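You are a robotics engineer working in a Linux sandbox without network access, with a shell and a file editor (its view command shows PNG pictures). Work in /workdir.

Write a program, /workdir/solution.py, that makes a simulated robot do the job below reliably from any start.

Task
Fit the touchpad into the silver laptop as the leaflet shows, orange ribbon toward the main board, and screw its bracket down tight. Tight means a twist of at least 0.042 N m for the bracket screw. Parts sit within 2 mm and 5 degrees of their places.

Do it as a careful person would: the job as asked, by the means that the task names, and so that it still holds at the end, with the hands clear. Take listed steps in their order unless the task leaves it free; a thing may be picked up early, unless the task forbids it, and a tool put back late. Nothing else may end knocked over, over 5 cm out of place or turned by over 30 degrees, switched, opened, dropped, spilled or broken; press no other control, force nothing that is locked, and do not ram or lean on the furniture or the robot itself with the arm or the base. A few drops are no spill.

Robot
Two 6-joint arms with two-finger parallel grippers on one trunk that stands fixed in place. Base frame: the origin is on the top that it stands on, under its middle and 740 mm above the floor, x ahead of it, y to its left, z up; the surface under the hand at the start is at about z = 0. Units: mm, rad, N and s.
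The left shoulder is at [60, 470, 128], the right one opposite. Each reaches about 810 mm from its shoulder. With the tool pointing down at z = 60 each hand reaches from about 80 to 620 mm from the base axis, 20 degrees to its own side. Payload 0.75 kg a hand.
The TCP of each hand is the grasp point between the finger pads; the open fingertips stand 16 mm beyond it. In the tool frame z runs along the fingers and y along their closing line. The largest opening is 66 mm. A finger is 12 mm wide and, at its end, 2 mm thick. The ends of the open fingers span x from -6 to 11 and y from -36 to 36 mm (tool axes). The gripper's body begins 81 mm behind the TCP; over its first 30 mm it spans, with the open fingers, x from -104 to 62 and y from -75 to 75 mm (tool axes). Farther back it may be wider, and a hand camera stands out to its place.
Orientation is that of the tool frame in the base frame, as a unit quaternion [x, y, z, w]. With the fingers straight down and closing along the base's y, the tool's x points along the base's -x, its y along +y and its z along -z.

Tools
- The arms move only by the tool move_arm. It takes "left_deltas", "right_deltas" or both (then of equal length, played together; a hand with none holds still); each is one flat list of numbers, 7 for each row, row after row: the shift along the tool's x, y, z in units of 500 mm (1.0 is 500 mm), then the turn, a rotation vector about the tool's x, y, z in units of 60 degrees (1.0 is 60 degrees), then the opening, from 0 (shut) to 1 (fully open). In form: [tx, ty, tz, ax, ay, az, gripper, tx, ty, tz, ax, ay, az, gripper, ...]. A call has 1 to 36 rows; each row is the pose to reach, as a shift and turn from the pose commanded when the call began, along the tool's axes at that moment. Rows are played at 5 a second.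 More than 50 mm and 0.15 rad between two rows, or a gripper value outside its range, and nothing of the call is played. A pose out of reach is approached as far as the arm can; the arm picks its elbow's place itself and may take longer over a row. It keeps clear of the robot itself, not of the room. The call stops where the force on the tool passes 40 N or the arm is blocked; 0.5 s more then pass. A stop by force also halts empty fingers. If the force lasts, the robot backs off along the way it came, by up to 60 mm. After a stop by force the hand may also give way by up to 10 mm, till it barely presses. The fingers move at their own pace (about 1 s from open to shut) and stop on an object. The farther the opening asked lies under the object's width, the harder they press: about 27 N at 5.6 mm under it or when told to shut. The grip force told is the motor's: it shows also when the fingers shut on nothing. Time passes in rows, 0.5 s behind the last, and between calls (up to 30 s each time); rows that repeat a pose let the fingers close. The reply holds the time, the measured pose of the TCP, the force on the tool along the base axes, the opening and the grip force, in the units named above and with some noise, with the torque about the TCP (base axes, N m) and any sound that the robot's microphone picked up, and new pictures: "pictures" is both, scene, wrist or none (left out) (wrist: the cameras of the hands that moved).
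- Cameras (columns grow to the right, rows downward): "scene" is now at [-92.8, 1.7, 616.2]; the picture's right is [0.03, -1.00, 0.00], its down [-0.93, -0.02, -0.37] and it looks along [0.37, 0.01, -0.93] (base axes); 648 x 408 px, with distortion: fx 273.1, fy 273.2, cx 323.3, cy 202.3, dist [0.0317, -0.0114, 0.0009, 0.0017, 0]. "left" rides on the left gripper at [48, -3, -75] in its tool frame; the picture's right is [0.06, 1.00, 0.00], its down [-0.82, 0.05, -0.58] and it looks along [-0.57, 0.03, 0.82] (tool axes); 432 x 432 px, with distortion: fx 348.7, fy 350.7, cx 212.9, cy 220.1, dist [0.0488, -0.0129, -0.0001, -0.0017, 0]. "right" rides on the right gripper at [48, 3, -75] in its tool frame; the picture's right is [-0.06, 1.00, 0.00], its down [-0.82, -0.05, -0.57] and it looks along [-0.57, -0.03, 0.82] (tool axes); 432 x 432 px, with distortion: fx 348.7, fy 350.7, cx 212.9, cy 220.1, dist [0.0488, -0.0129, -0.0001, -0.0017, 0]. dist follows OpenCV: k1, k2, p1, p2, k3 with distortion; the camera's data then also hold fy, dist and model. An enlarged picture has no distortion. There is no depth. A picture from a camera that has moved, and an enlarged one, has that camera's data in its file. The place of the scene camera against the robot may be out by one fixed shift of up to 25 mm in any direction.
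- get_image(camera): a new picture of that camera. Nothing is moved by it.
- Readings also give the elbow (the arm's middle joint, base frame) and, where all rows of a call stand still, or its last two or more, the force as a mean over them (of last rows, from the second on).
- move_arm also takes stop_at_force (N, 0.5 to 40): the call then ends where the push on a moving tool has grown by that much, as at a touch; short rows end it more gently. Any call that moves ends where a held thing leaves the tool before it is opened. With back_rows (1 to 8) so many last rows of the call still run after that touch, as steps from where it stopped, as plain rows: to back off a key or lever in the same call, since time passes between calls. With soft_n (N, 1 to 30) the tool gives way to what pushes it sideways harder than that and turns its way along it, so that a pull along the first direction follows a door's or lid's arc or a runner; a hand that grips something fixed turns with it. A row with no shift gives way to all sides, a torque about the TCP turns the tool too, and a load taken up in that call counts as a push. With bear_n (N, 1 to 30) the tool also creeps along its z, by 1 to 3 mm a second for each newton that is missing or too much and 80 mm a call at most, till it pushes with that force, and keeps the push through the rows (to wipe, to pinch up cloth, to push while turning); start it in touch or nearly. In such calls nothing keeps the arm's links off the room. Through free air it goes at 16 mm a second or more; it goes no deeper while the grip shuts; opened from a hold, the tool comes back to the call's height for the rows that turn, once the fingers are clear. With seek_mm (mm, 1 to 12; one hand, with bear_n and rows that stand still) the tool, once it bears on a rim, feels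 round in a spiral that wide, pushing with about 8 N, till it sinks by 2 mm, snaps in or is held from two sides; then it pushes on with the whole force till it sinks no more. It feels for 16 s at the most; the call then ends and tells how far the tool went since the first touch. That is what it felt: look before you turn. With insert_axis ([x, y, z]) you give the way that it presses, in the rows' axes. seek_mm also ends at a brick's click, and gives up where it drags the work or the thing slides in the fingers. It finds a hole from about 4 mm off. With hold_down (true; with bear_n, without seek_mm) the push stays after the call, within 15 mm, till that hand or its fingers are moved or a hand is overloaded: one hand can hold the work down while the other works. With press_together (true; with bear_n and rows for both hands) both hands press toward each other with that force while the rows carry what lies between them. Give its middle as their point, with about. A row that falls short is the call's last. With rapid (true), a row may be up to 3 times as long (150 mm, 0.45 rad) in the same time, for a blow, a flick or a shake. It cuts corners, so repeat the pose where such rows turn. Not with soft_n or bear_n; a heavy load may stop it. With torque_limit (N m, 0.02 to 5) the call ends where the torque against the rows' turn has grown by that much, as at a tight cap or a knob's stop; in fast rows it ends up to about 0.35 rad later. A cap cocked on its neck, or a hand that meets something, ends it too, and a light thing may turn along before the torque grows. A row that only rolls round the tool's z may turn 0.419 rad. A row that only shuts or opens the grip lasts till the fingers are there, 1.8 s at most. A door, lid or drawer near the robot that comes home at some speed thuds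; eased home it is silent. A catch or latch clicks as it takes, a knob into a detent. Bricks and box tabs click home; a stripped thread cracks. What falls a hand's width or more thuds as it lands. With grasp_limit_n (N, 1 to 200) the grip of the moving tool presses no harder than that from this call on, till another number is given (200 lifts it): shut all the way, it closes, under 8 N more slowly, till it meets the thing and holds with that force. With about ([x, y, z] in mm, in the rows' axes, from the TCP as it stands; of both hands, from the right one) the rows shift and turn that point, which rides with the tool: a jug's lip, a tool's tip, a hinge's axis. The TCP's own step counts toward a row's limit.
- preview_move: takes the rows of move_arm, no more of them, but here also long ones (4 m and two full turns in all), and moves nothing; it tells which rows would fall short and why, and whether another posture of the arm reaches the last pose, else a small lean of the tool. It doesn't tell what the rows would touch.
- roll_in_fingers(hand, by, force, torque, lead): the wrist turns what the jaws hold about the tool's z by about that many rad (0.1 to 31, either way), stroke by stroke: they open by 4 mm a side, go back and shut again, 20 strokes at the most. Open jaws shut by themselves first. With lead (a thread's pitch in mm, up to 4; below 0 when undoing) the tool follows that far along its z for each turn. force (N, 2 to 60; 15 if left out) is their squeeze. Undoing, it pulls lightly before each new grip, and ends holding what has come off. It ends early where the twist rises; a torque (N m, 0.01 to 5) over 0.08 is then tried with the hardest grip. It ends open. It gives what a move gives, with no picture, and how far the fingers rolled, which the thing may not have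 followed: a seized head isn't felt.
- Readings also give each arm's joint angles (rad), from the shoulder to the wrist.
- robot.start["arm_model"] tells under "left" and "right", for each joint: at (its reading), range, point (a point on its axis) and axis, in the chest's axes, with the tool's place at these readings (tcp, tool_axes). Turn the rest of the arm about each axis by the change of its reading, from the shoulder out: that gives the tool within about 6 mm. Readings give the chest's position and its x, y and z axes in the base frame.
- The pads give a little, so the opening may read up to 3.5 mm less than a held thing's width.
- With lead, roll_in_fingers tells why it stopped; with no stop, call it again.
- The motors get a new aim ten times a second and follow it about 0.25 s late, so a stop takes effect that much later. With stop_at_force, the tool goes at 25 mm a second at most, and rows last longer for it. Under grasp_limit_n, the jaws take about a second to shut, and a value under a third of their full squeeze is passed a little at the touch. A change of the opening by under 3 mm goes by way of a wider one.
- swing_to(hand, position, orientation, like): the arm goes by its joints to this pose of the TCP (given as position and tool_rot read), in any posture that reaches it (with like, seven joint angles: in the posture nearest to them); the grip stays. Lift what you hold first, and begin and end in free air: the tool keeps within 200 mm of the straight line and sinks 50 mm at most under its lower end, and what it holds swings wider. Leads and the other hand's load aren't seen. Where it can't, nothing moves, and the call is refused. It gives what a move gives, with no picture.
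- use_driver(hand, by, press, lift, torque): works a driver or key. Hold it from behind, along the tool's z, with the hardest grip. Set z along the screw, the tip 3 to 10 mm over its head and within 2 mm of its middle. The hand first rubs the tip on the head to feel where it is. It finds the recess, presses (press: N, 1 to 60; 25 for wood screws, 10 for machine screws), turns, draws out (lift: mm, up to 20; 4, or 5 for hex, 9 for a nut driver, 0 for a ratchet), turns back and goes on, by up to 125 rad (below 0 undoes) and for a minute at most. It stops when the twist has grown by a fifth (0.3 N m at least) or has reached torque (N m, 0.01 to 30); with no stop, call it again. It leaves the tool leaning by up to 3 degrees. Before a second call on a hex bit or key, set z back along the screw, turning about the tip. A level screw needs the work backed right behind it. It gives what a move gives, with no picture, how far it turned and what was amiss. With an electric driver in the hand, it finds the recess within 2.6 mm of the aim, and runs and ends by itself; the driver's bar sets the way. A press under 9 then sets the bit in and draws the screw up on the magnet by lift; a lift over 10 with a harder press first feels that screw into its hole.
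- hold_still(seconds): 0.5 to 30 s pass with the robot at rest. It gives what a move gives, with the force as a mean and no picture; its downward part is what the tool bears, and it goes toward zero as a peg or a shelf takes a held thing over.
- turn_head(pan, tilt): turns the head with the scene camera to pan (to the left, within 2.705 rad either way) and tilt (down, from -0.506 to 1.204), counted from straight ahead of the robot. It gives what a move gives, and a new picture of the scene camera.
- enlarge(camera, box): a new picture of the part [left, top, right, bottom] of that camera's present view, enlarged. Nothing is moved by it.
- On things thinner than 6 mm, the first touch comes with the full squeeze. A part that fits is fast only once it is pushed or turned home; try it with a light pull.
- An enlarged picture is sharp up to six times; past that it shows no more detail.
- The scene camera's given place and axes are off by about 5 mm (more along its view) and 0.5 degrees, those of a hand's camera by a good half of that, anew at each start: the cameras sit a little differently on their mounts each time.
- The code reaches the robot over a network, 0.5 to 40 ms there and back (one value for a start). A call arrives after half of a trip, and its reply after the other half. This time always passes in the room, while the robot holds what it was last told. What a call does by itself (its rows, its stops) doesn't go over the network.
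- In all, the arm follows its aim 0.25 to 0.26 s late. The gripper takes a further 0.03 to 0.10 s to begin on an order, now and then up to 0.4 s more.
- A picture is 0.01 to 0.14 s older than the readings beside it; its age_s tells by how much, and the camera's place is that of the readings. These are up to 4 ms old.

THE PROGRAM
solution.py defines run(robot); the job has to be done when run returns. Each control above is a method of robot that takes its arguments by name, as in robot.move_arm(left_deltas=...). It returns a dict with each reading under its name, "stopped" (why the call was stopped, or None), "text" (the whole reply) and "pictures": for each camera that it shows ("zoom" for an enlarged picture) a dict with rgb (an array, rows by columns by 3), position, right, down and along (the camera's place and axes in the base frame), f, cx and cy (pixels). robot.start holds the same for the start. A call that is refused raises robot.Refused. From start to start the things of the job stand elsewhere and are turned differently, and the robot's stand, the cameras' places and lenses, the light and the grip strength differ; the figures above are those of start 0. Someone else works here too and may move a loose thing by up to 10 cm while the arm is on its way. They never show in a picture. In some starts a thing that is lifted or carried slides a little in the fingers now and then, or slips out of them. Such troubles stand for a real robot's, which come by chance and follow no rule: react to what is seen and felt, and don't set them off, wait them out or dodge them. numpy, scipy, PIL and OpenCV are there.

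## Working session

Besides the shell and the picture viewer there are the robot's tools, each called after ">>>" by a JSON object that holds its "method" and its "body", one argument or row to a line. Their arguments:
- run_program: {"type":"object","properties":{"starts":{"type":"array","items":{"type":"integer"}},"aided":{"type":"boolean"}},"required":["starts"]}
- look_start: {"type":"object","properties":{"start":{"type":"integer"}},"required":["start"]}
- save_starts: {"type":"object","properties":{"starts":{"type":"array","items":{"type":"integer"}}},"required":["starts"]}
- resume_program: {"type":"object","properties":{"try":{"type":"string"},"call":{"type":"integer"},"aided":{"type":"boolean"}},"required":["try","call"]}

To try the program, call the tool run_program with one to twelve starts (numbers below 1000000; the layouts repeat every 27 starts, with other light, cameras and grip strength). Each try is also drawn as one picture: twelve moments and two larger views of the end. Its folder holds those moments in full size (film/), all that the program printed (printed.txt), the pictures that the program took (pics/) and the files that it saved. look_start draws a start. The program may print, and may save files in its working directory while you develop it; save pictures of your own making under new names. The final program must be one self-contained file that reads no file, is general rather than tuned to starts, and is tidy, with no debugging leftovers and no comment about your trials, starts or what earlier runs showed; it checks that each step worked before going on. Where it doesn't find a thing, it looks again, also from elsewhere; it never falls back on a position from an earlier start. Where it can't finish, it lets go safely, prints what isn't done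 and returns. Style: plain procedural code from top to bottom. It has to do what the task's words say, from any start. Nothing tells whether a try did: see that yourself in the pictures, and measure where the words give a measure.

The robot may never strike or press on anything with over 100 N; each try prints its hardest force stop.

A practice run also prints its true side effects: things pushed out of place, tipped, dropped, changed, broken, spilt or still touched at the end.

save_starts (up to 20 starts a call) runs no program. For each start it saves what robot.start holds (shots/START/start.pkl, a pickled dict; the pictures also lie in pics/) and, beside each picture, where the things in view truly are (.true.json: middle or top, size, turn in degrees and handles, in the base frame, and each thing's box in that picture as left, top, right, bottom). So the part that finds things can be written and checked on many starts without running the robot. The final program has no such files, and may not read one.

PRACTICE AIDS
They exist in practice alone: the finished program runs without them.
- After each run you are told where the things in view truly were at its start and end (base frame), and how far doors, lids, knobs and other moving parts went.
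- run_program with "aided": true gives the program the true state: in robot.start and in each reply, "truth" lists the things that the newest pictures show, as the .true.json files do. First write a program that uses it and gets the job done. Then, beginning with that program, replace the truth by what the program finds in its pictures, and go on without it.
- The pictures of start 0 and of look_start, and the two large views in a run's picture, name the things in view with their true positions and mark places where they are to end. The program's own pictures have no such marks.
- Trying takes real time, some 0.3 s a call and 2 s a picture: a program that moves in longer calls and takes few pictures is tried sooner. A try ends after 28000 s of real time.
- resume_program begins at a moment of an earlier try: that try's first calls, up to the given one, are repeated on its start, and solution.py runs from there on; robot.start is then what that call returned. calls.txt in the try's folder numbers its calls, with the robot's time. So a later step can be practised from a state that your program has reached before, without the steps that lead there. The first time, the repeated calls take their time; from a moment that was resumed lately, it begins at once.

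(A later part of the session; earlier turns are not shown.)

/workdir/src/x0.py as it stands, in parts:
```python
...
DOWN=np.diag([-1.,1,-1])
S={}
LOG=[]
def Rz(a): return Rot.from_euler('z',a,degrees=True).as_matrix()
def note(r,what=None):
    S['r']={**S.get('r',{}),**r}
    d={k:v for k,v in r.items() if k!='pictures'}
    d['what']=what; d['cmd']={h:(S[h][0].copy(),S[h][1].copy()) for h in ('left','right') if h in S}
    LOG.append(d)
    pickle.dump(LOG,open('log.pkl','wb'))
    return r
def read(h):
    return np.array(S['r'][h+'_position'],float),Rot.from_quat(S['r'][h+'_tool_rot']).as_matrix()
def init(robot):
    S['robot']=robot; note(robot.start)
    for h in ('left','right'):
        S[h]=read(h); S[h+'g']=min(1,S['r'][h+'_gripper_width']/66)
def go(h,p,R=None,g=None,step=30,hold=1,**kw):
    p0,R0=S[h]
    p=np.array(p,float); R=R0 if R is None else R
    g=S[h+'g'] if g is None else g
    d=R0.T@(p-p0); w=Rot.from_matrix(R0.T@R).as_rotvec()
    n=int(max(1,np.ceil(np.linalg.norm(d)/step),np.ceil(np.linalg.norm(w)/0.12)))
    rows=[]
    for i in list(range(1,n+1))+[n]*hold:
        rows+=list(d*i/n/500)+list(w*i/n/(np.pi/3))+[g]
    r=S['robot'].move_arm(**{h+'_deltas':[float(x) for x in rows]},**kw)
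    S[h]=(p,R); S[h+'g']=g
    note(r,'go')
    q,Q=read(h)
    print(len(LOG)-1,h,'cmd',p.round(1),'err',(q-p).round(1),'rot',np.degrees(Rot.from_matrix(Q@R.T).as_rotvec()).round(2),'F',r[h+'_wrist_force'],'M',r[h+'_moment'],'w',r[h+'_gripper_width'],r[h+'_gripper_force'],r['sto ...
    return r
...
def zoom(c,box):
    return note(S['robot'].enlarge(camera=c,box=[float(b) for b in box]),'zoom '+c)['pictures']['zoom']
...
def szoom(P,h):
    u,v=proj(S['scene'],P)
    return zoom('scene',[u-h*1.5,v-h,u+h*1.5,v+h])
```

View /tmp/a.png

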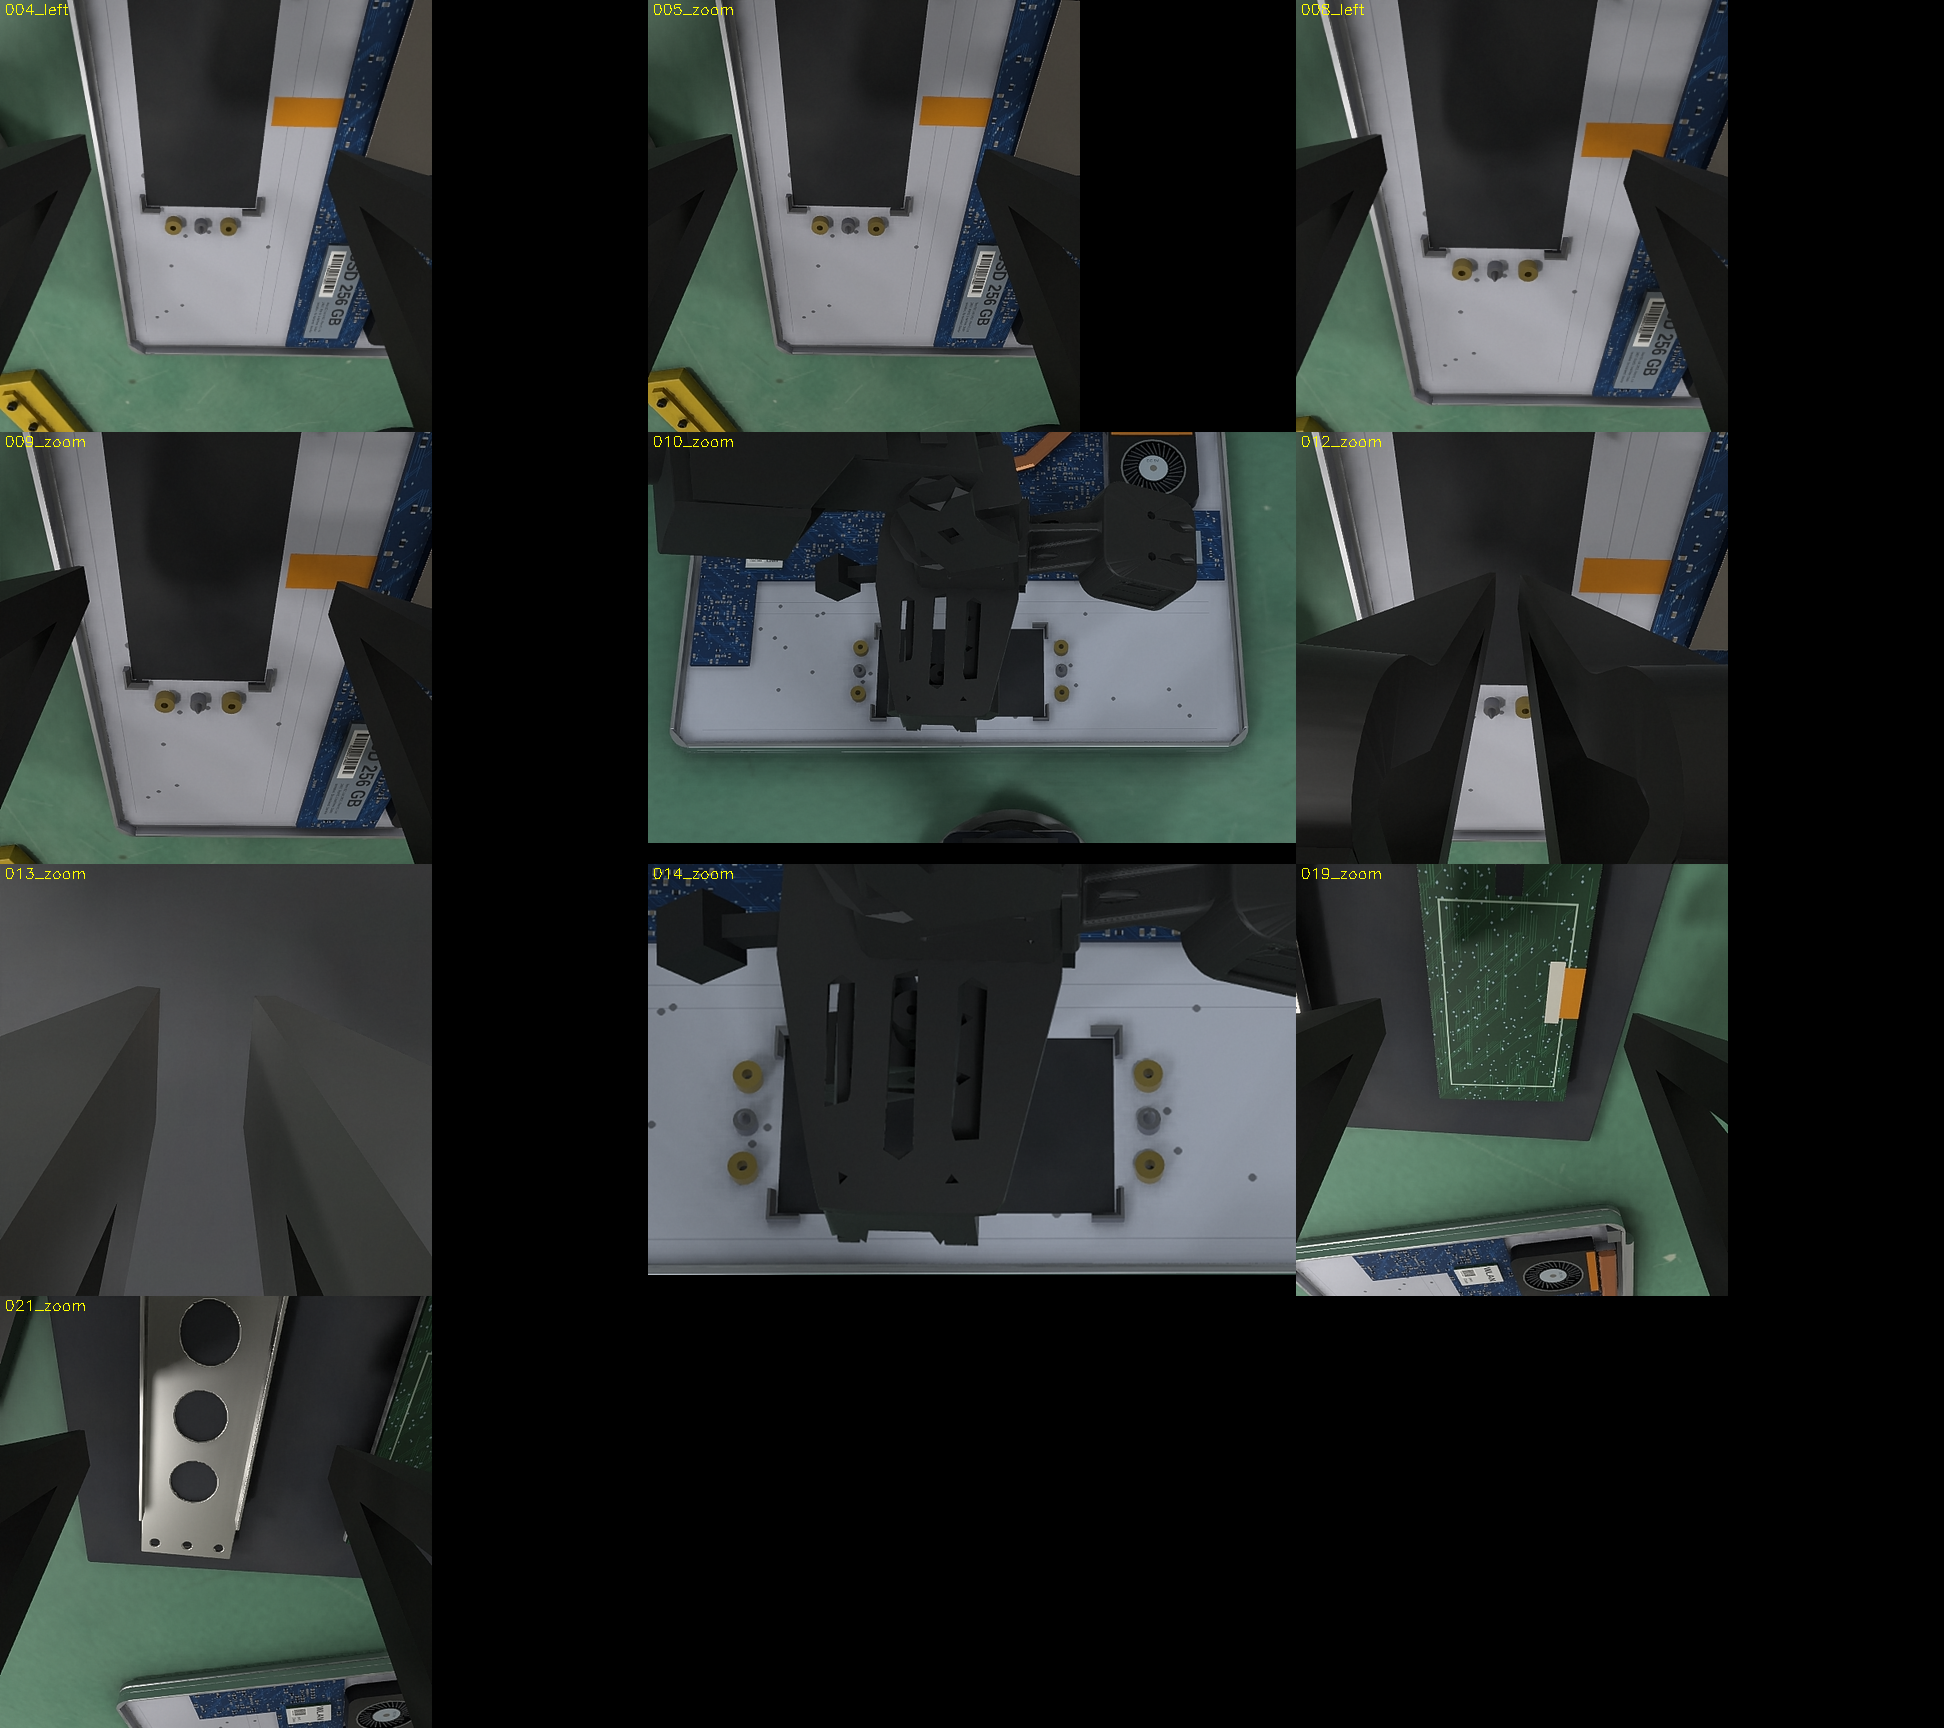

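View /tmp/b.png

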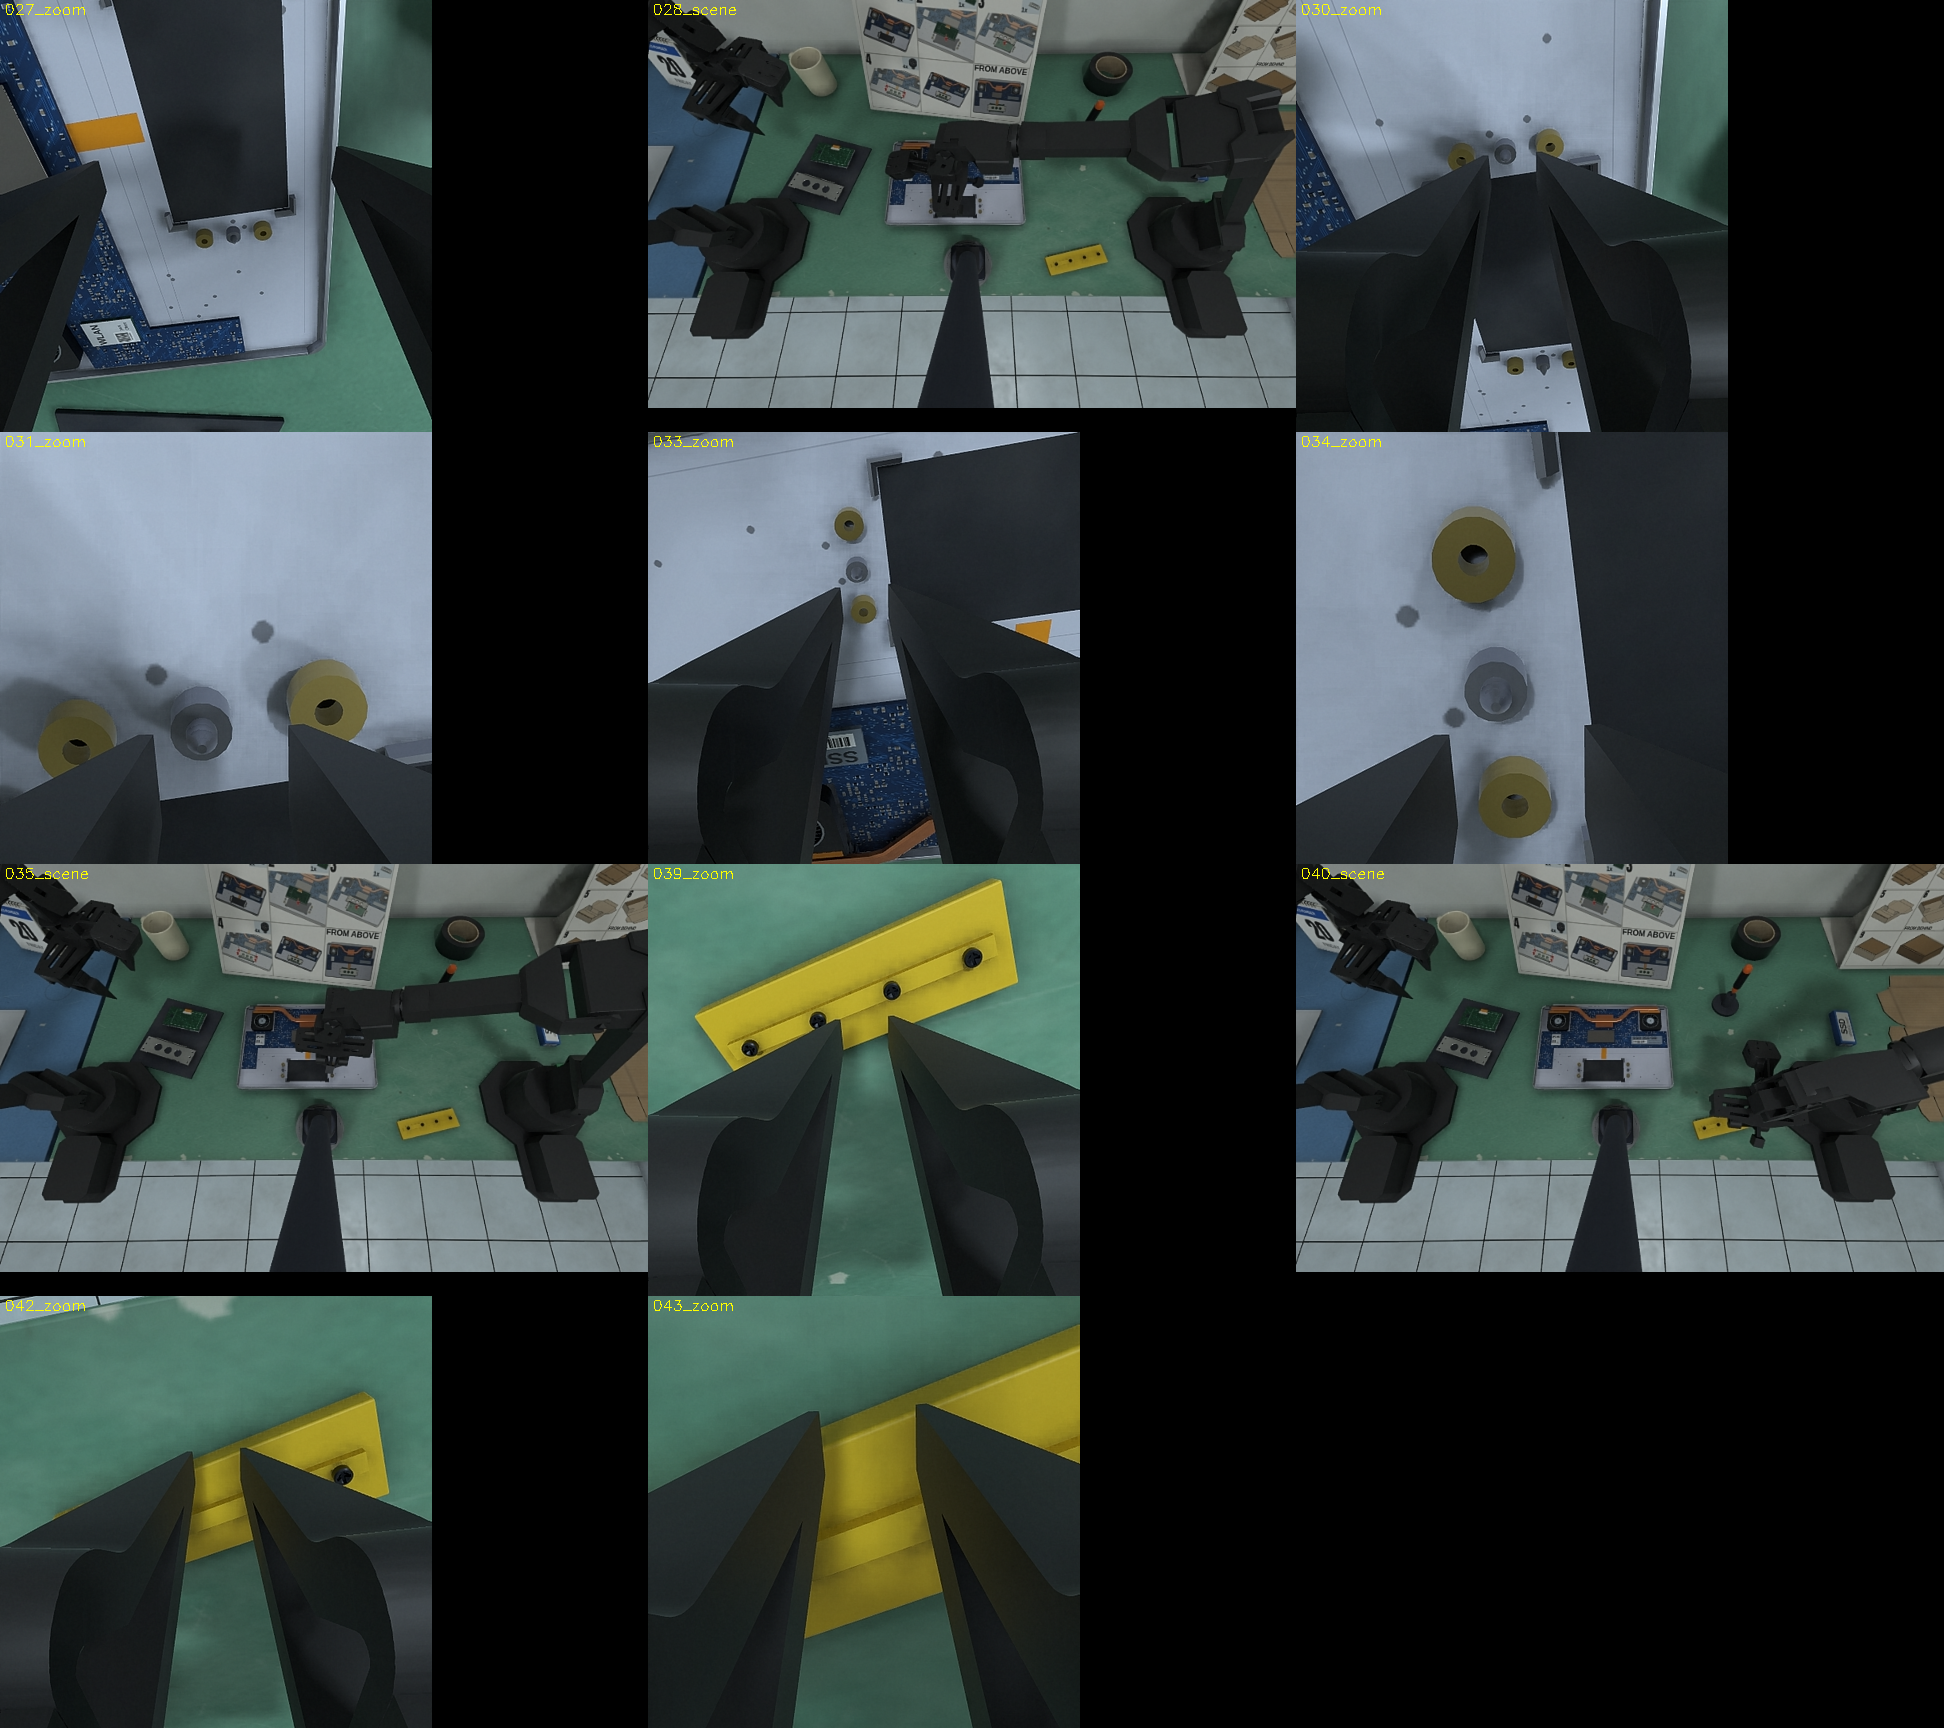

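```bash
cd /workdir; cat > src/kin.py <<'EOF'
JOINTS=[0,1,3,4,5,6]
def rotv(w):
    return Rot.from_rotvec(w).as_matrix()
def make_chain(start,h):
    m=start['arm_model'][h]
    c=np.array(start['chest position'],float); c=np.array([0,0,128.])
    ax=np.array(m['axis'],float)[JOINTS]; ax/=np.linalg.norm(ax,axis=1)[:,None]
    return dict(at=np.array(m['at'])[JOINTS],point=np.array(m['point'],float)[JOINTS]+c,axis=ax,tcp=np.array(m['tcp'])+c,R=Rot.from_matrix(np.array(m['tool_axes']).T).as_matrix())
def fk(ch,q):
    R=np.eye(3);t=np.zeros(3);A=[];P=[]
    for a,p,d in zip(ch['axis'],ch['point'],q-ch['at']):
        A.append(R@a);P.append(R@p+t)
        r=rotv(a*d); t=t+R@(p-r@p); R=R@r
    p=R@ch['tcp']+t
    A=np.array(A);P=np.array(P)
    J=np.vstack([np.cross(A,p-P).T,A.T])
    return p,R@ch['R'],J
def ik(ch,p,R,q):
    q=np.array(q,float)
    for _ in range(50):
        p1,R1,J=fk(ch,q)
        e=np.r_[p-p1,Rot.from_matrix(R@R1.T).as_rotvec()]
        d=np.linalg.solve(J,e); m=np.abs(d).max()
        q+=d*min(1,0.3/max(m,1e-9))
        if m<1e-7: break
    return q
EOF
cat > /tmp/t.py <<'EOF'
import numpy as np,pickle
from scipy.spatial.transform import Rotation as Rot
exec(open('src/kin.py').read())
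np.set_printoptions(suppress=True,linewidth=200)
L=pickle.load(open('runs/005_start0/log.pkl','rb'))
for h in ('left','right'):
    ch=make_chain(L[0],h)
    p,R,J=fk(ch,np.zeros(6)); print(p,R.round(3),J.round(3),sep='\n')
    for i,l in enumerate(L):
        if (h=='left')!=(i<21): continue
        q=np.array(l[h+'_joint angles'])[JOINTS]
        p,R,J=fk(ch,q)
        qc=ik(ch,*l['cmd'][h],q) if l['cmd'] else q
        qr=ik(ch,np.array(l[h+'_position']),Rot.from_quat(l[h+'_tool_rot']).as_matrix(),q)
        print(i,l['what'],l['t'],l[h+'_position'],(p-l[h+'_position']).round(1),((qc-q)*1000).round(0),((qr-q)*1000).round(1))
EOF
python3 /tmp/t.py
```

```text
[119.45544413 469.96842599 927.82349681]
[[ 1.     0.001 -0.001]
 [-0.001  1.    -0.   ]
 [ 0.001  0.     1.   ]]
[[ -0.032 799.823 499.77   -0.067 199.723   0.004]
 [-59.455  -0.084  -0.053   0.162  -0.035   0.155]
 [ -0.    -59.455   0.029  -0.      0.114  -0.   ]
 [  0.      0.      0.     -0.      0.     -0.   ]
 [  0.      1.      1.     -0.      1.     -0.   ]
 [ -1.      0.     -0.     -1.      0.     -1.   ]]
0 None 0.0 [342.7, 81.2, 209.4] [ 0.2 -0.1 -0.3] [0. 0. 0. 0. 0. 0.] [ 0.2 -1.   0.6 -0.  -0.3  0.5]
1 None 1.1 [342.7, 81.3, 209.4] [ 0.2 -0.2 -0.3] [ 0. -1.  1. -0. -0.  1.] [ 0.1 -1.4  1.2 -0.  -0.5  0.4]
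2 go 4.6 [170.4, 59.7, 144.1] [ 0.  -0.2 -0. ] [ -2. -16.   3.   7.  -3. -10.] [ 0.1 -0.6  0.9 -0.4 -0.3 -0.3]
3 go 5.9 [141.5, 30.6, 85.5] [-0.4  0.1 -0.1] [-0. 14. -2.  7. -2. -5.] [-0.5  1.9 -3.1 -1.   3.4  0.6]Traceback (most recent call last):
  File "/tmp/t.py", line 11, in <module>
    q=np.array(l[h+'_joint angles'])[JOINTS]
               ~^^^^^^^^^^^^^^^^^^^
KeyError: 'left_joint angles'
```

```bash
cd /workdir; sed -i "s/if (h=='left')!=(i<21): continue/if (h=='left')!=(i<21) or h+'_position' not in l: continue/" /tmp/t.py; python3 /tmp/t.py; python3 -c "
import pickle
L=pickle.load(open('runs/005_start0/log.pkl','rb'))
print(L[4].keys(),L[4]['text']); print(L[5]['text'])"; cat runs/005_start0/pics/00[4589]*.json
```

```text
[119.45544413 469.96842599 927.82349681]
[[ 1.     0.001 -0.001]
 [-0.001  1.    -0.   ]
 [ 0.001  0.     1.   ]]
[[ -0.032 799.823 499.77   -0.067 199.723   0.004]
 [-59.455  -0.084  -0.053   0.162  -0.035   0.155]
 [ -0.    -59.455   0.029  -0.      0.114  -0.   ]
 [  0.      0.      0.     -0.      0.     -0.   ]
 [  0.      1.      1.     -0.      1.     -0.   ]
 [ -1.      0.     -0.     -1.      0.     -1.   ]]
0 None 0.0 [342.7, 81.2, 209.4] [ 0.2 -0.1 -0.3] [0. 0. 0. 0. 0. 0.] [ 0.2 -1.   0.6 -0.  -0.3  0.5]
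1 None 1.1 [342.7, 81.3, 209.4] [ 0.2 -0.2 -0.3] [ 0. -1.  1. -0. -0.  1.] [ 0.1 -1.4  1.2 -0.  -0.5  0.4]
2 go 4.6 [170.4, 59.7, 144.1] [ 0.  -0.2 -0. ] [ -2. -16.   3.   7.  -3. -10.] [ 0.1 -0.6  0.9 -0.4 -0.3 -0.3]
3 go 5.9 [141.5, 30.6, 85.5] [-0.4  0.1 -0.1] [-0. 14. -2.  7. -2. -5.] [-0.5  1.9 -3.1 -1.   3.4  0.6]
6 go 7.1 [141.4, 29.6, 51.8] [-0.2 -0.1 -0.3] [-0. 13.  3.  7. -6. -5.] [-0.1 -0.9  0.4 -0.8 -0.   0.2]
10 go 9.9 [142.4, 30.2, 50.0] [-0.3 -0.6  0.3] [-0. 11.  2. 12. -3. -8.] [-0.3  0.4  0.5 -1.3  1.9  0.7]
14 go 11.5 [170.0, 62.3, 139.0] [ 0.1 -0.1 -0.2] [ -2. -16. -15.   9.   7.  -1.] [-0.3 -1.   0.8  1.  -0.8  1.4]
15 go 14.4 [276.7, 343.3, 148.5] [-0.1 -0.1 -0.6] [  8.   3. -10.  -6.   9.   7.] [-1.4 -2.7  0.4  1.1 -1.  -3. ]
16 go 15.8 [276.9, 341.4, 64.5] [-0.4  0.3 -0.3] [ 2. 19. -3. -6. -3.  4.] [-0.6 -0.1 -1.3  1.1  0.2 -1. ]
18 go 17.3 [193.1, 363.7, 61.9] [-0.3  0.4 -0.3] [ 3. -1.  7. -6.  8.  5.] [-0.4 -1.5  0.   1.3 -1.8  2.1]
20 go 19.3 [247.3, 368.3, 199.2] [-0.4  0.2 -0.5] [  5.  16. -16.  -6.   6.   4.] [-0.2  0.3 -2.  -0.  -0.   0.5]
[ 119.46428508 -470.02439371  927.82692302]
[[ 1.    -0.001 -0.001]
 [ 0.001  1.    -0.   ]
 [ 0.001  0.     1.   ]]
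[[  0.024 799.827 499.817   0.02  199.822  -0.011]
 [ 59.464  -0.027  -0.017  -0.129   0.005  -0.122]
 [ -0.    -59.464   0.146  -0.      0.074  -0.   ]
 [  0.      0.      0.      0.     -0.      0.   ]
 [  0.      1.      1.     -0.      1.     -0.   ]
 [  1.      0.     -0.      1.      0.      1.   ]]
21 go 20.8 [201.7, -149.1, 247.7] [ 0.2  0.2 -0. ] [  3. -13.   8.   1.  -6.   2.] [ 0.2 -0.4  0.4 -0.1  0.7 -0.5]
22 go 24.3 [142.4, 28.4, 148.5] [ 0.5  0.2 -0.4] [ 2. -0. -6. 10.  2. -0.] [ 0.7 -1.5  1.4  0.6 -0.3 -0.4]
23 go 25.7 [143.5, 29.6, 65.0] [-0.5  0.4  0.2] [ 2.  8.  5. 10. -7. -2.] [-1.2 -1.1  2.5  0.4 -1.8 -0.5]
26 go 26.9 [141.1, -27.7, 36.6] [-0.7  0.3 -0.1] [ -3. -26.  11.  10.  -4.  -9.] [-1.  -1.6  2.5 -1.5 -2.6  1.2]
29 go 30.4 [150.3, -29.7, 37.8] [ 0.4 -0.1  0. ] [ -2. -16.   0.  11.  -1.  -5.] [ 1.7  0.5 -0.8 -2.2  1.1  2.2]
33 go 32.0 [150.8, -97.8, 97.1] [-0.1  0.2 -0.5] [ -5. -15.   8.  11.   1.  -9.] [-0.7 -1.8  0.6  0.9 -0.1  0.9]
34 go 33.8 [101.6, -234.9, 98.9] [ 0.1 -0.3 -0.1] [ -2.  -7.   1.  11.   9. -13.] [ 0.6  0.9 -1.2  0.2  0.4 -0.9]
35 go 35.3 [15.1, -236.2, 72.5] [ 0.1 -0.2  0. ] [ -7.   9.   2.  18.  -4. -21.] [ 0.7  0.4 -0.3 -0.8 -0.6  1.4]
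38 go 36.5 [-7.8, -235.9, 47.8] [ 0.1  0.2 -0.1] [ -3.   8.   3.  22.  -6. -20.] [ 0.1 -0.9  0.5  1.1  0.4  0.5]
dict_keys(['stopped', 'text', 'taken', 'truth', 'what', 'cmd']) taken
1.02 times; it has an f, cx and cy of its own
{"position": [137.6, 78.4, 161.0], "right": [0.998, 0.0625, 0.0076], "down": [0.0464, -0.8125, 0.5812], "along": [0.0425, -0.5797, -0.8137], "f": 348.7, "cx": 212.9, "cy": 220.1, "fy": 350.7, "dist": [0.0488, -0.0129, -0.0001, -0.0017, 0], "model": "radial", "age_s": 0.042}{"position": [137.6, 78.4, 161.0], "right": [0.998, 0.0625, 0.0076], "down": [0.0464, -0.8125, 0.5812], "along": [0.0425, -0.5796, -0.8138], "f": 354.4, "cx": 212.2, "cy": 219.8, "age_s": 0.039}{"position": [137.8, 77.3, 126.9], "right": [0.9981, 0.0616, 0.0073], "down": [0.0457, -0.8119, 0.5819], "along": [0.0418, -0.5805, -0.8132], "f": 348.7, "cx": 212.9, "cy": 220.1, "fy": 350.7, "dist": [0.0488, -0.0129, -0.0001, -0.0017, 0], "model": "radial", "age_s": 0.051}{"position": [137.8, 77.3, 126.9], "right": [0.9981, 0.0616, 0.0073], "down": [0.0457, -0.8119, 0.5819], "along": [0.0418, -0.5805, -0.8133], "f": 354.4, "cx": 212.2, "cy": 219.8, "age_s": 0.047}
```

```bash
cd /workdir; cat src/x0.py src/kin.py - > solution.py <<'EOF'
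def run(robot):
    init(robot)
    h='right'; ch=make_chain(robot.start,h)
    go('left',[250,367,220])
    go('right',[200,-150,250])
    go('right',[140,-28,150],Rz(90)@DOWN)
    go('right',[140,-28,90],g=0.2)
    def qr():
        return ik(ch,*read(h),np.array(S['r'][h+'_joint angles'])[JOINTS])
    q0=ik(ch,*S[h],qr())
    D=[]
    def rec(qc): D.append((S['r']['t'],qc-q0,qr()-q0,read(h)[0],S['r'][h+'_wrist_force'],S['r'][h+'_moment']))
    def step(d,waits=0):
        qc=q0+d*np.array([1,1,-1,1,1,1])/1000
        go(h,*fk(ch,qc)[:2],hold=0); rec(qc)
        for _ in range(waits):
            note(robot.hold_still(seconds=0.5)); rec(qc)
    step(0,8)
    for d in list(range(0,41,4))+list(range(36,-41,-4))+list(range(-36,1,4)): step(d,1)
    step(40,10); step(-40,10); step(0,10)
    note(robot.hold_still(seconds=20)); rec(q0)
    for d in range(1,15): step(d)
    pickle.dump(D,open('D.pkl','wb'))
EOF
sed -i "s/^    print(len(LOG)-1,h,'cmd'/    if S.get('v'): print(len(LOG)-1,h,'cmd'/" solution.py; python3 -c "import matplotlib; print(matplotlib.__version__)"
```

```text
Traceback (most recent call last):
  File "<string>", line 1, in <module>
    import matplotlib; print(matplotlib.__version__)
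    ^^^^^^^^^^^^^^^^^
ModuleNotFoundError: No module named 'matplotlib'
```

>>> {"method": "run_program", "body": {
  "starts": [0]
}}

```text
start 0: the program ran to its end; ended at 154 s after 143 calls; force stops 0; side effects: none; picture: runs/006_start0/film.png
truly, at the start (base frame, mm): green touchpad middle [277.0, 342.0, 14.0], turned -103.0 degrees; touchpad bracket middle [190.0, 367.0, 16.0], turned -108.0 degrees; leaflet middle [497.0, 49.0, 133.0], turned -97.0 degrees; small screwdriver middle [325.0, -286.0, 76.0], turned -85.0 degrees; silver laptop middle [208.0, 30.0, 10.0], turned -90.0 degrees; screwdriver stand middle [324.0, -285.0, 23.0], turned -85.0 degrees; parts board middle [234.0, 354.0, 6.0], turned -106.0 degrees; duct tape middle [530.0, -390.0, 24.0], turned -90.0 degrees; screw rack middle [14.0, -237.0, 7.0], turned -77.0 degrees; mug middle [520.0, 430.0, 48.0], turned 60.0 degrees
truly, at the end (base frame, mm): green touchpad middle [277.0, 342.0, 14.0], turned -103.0 degrees; touchpad bracket middle [190.0, 367.0, 16.0], turned -108.0 degrees; silver laptop middle [208.0, 30.0, 10.0], turned -90.0 degrees; parts board middle [234.0, 354.0, 6.0], turned -106.0 degrees; screw rack middle [14.0, -237.0, 7.0], turned -77.0 degrees; mug middle [520.0, 430.0, 48.0], turned 60.0 degrees; small screwdriver middle [325.0, -286.0, 76.0], turned -85.0 degrees; leaflet middle [497.0, 49.0, 133.0], turned -97.0 degrees
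```

```bash
cd /workdir; cat > tools/plot.py <<'EOF'
import numpy as np,cv2
COL=[(200,0,0),(0,0,220),(0,150,0),(0,140,200),(160,0,160),(0,0,0),(150,150,0)]
def plot(series,W=900,H=220,title='',lines=True):
    im=np.full((H,W,3),255,np.uint8)
    xs=np.concatenate([np.asarray(s[0],float) for s in series]);ys=np.concatenate([np.asarray(s[1],float) for s in series])
    x0,x1,y0,y1=np.nanmin(xs),np.nanmax(xs),np.nanmin(ys),np.nanmax(ys)
    if y1-y0<1e-9:y1=y0+1
    f=lambda x,y:(int(45+(x-x0)/(x1-x0)*(W-55)),int(H-18-(y-y0)/(y1-y0)*(H-30)))
    def ticks(a,b):
        s=10**np.floor(np.log10((b-a)/3)); s*=1 if (b-a)/s<9 else 2 if (b-a)/s<16 else 5
        return np.arange(np.ceil(a/s)*s,b+1e-9,s)
    for y in ticks(y0,y1):
        cv2.line(im,f(x0,y),f(x1,y),(220,220,220));cv2.putText(im,'%g'%round(y,6),(1,f(x0,y)[1]+4),0,0.38,(0,0,0))
    for x in ticks(x0,x1):
        cv2.line(im,f(x,y0),f(x,y1),(220,220,220));cv2.putText(im,'%g'%round(x,6),(f(x,y0)[0]-8,H-4),0,0.38,(0,0,0))
    for s,c in zip(series,COL):
        P=[f(x,y) for x,y in zip(s[0],s[1]) if np.isfinite(y)]
        if lines: cv2.polylines(im,[np.array(P)],False,c,1,cv2.LINE_AA)
        for p in P: cv2.circle(im,p,2,c,-1)
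    cv2.putText(im,title,(50,12),0,0.45,(0,0,0))
    return im
EOF
python3 -c "
import sys;sys.path.insert(0,'tools')
from plot import *
import pickle
D=pickle.load(open('runs/006_start0/D.pkl','rb'))
t=np.array([d[0] for d in D]);c=np.array([d[1] for d in D])*1000;q=np.array([d[2] for d in D])*1000
ims=[plot([(t,c[:,j]),(t,q[:,j])],W=800,H=300,title='j%d'%j) for j in range(6)]
cv2.imwrite('/tmp/a.png',np.hstack([np.vstack(ims[:3]),np.vstack(ims[3:])]))
"
```

```text
(no output)
```

View /tmp/a.png

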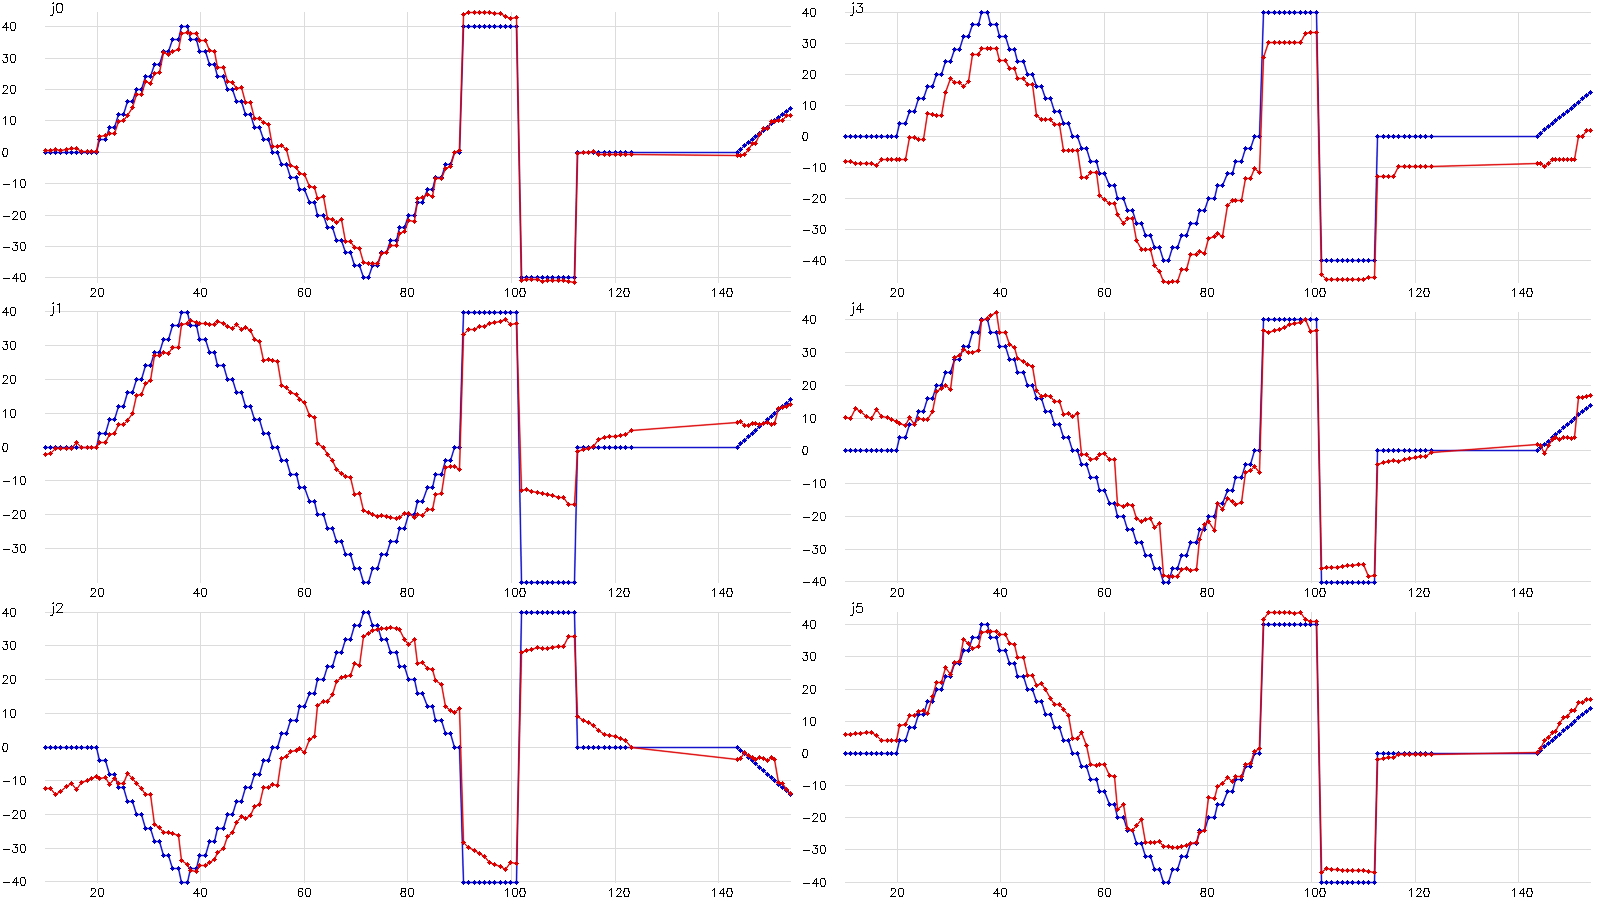

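```bash
cd /workdir; python3 - <<'EOF'
s=open('src/x0.py').read()
s=s.replace("""    LOG.append(d)
    pickle.dump(LOG,open('log.pkl','wb'))""","""    d['pictures']=r.get('pictures',{}); d['state']={k:v for k,v in S['r'].items() if k not in('pictures','truth','text','arm_model')}; d['tag']=S.get('tag')
    LOG.append(0)
    with open('log.pkl','ab') as f: pickle.dump(d,f)""")
s=s.replace("    print(len(LOG)-1,h,'cmd'","    if S.get('v'): print(len(LOG)-1,h,'cmd'")
open('src/x0.py','w').write(s)
EOF
cat src/x0.py src/kin.py - > solution.py <<'EOF'
def run(robot):
    t0=time.time()
    init(robot)
    S['scene']=note(robot.turn_head(pan=0,tilt=1.2))['pictures']['scene']
    T={t['name']:t for t in S['r']['truth']}
    S['tag']='scene_seat'; szoom([140,30,5],26)
    S['tag']='scene_lap'; szoom([200,30,5],60)
    for n in ('green touchpad','touchpad bracket','screw rack'):
        S['tag']='scene_'+n; szoom(T[n]['centre'],28)
    def full(h,tag):
        S['tag']=tag; zoom(h,[0,0,432,432])
    for h,s in (('left',1),('right',-1)):
        go(h,[220,30+s*110,220])
        go(h,[150,30+s*20,150],Rz(-90*s)@DOWN); full(h,'seat')
        for p,yaw in (([140,30+s*30,90],-90),([140,30+s*30,50],-90),([140,30+s*58,45],-90),([140,30,45],-90),([125,30+s*30,60],-90),([155,30+s*30,60],-90),([130,30+s*20,90],-45),([125,30,100],0),([150,30+s*20,90],-135),([140,30+s*35,55],-90)):
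            go(h,p,Rz(yaw*s)@DOWN); full(h,'seat')
        for d in ([4,0,0],[0,0,0],[-4,0,0],[0,0,0],[0,6,0],[0,-6,0],[0,0,15],[0,0,-8]):
            go(h,np.array([140,30+s*35,55])+d); full(h,'seat')
        for w in ([12,0,0],[-12,0,0],[0,12,0],[0,-8,0]):
            go(h,[140,30+s*30,70],Rot.from_rotvec(np.radians(w)).as_matrix()@Rz(-90*s)@DOWN); full(h,'seat')
        go(h,[150,30+s*110,45],Rz(-90*s)@DOWN)
        S['tag']='tips'
        for g in (1,0.5,0.15):
            go(h,S[h][0],g=g,hold=4)
            if g==1: full(h,'tips')
            w=g*33*3.7
            for x in ((-w,w) if g>0.2 else (0,)): zoom(h,[212+x-45,160-45,212+x+45,160+45])
        go(h,[170,30+s*110,170],g=1)
        if h=='left':
            for n in ('green touchpad','touchpad bracket'):
                c=np.array(T[n]['centre']); R=Rz(T[n]['yaw'])
                go(h,c+R@[-10,0,120],R@DOWN); full(h,n)
                go(h,c+R@[-25,0,50]); full(h,n)
                go(h,c+R@[0,-20,60],R@Rz(70)@DOWN); full(h,n)
            go(h,[250,367,220])
        else:
            n='screw rack'; c=np.array(T[n]['centre']); R=Rz(T[n]['yaw']+180)
            go(h,[c[0]+30,c[1]+40,180])
            go(h,c+R@[-10,0,120],R@DOWN); full(h,n)
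            go(h,c+R@[-35,0,50]); full(h,n)
            S['tag']='screwzoom'; zoom(h,[140,60,290,210]); zoom(h,[150,200,280,330])
    print(time.time()-t0)
EOF
```

```text
(no output)
```

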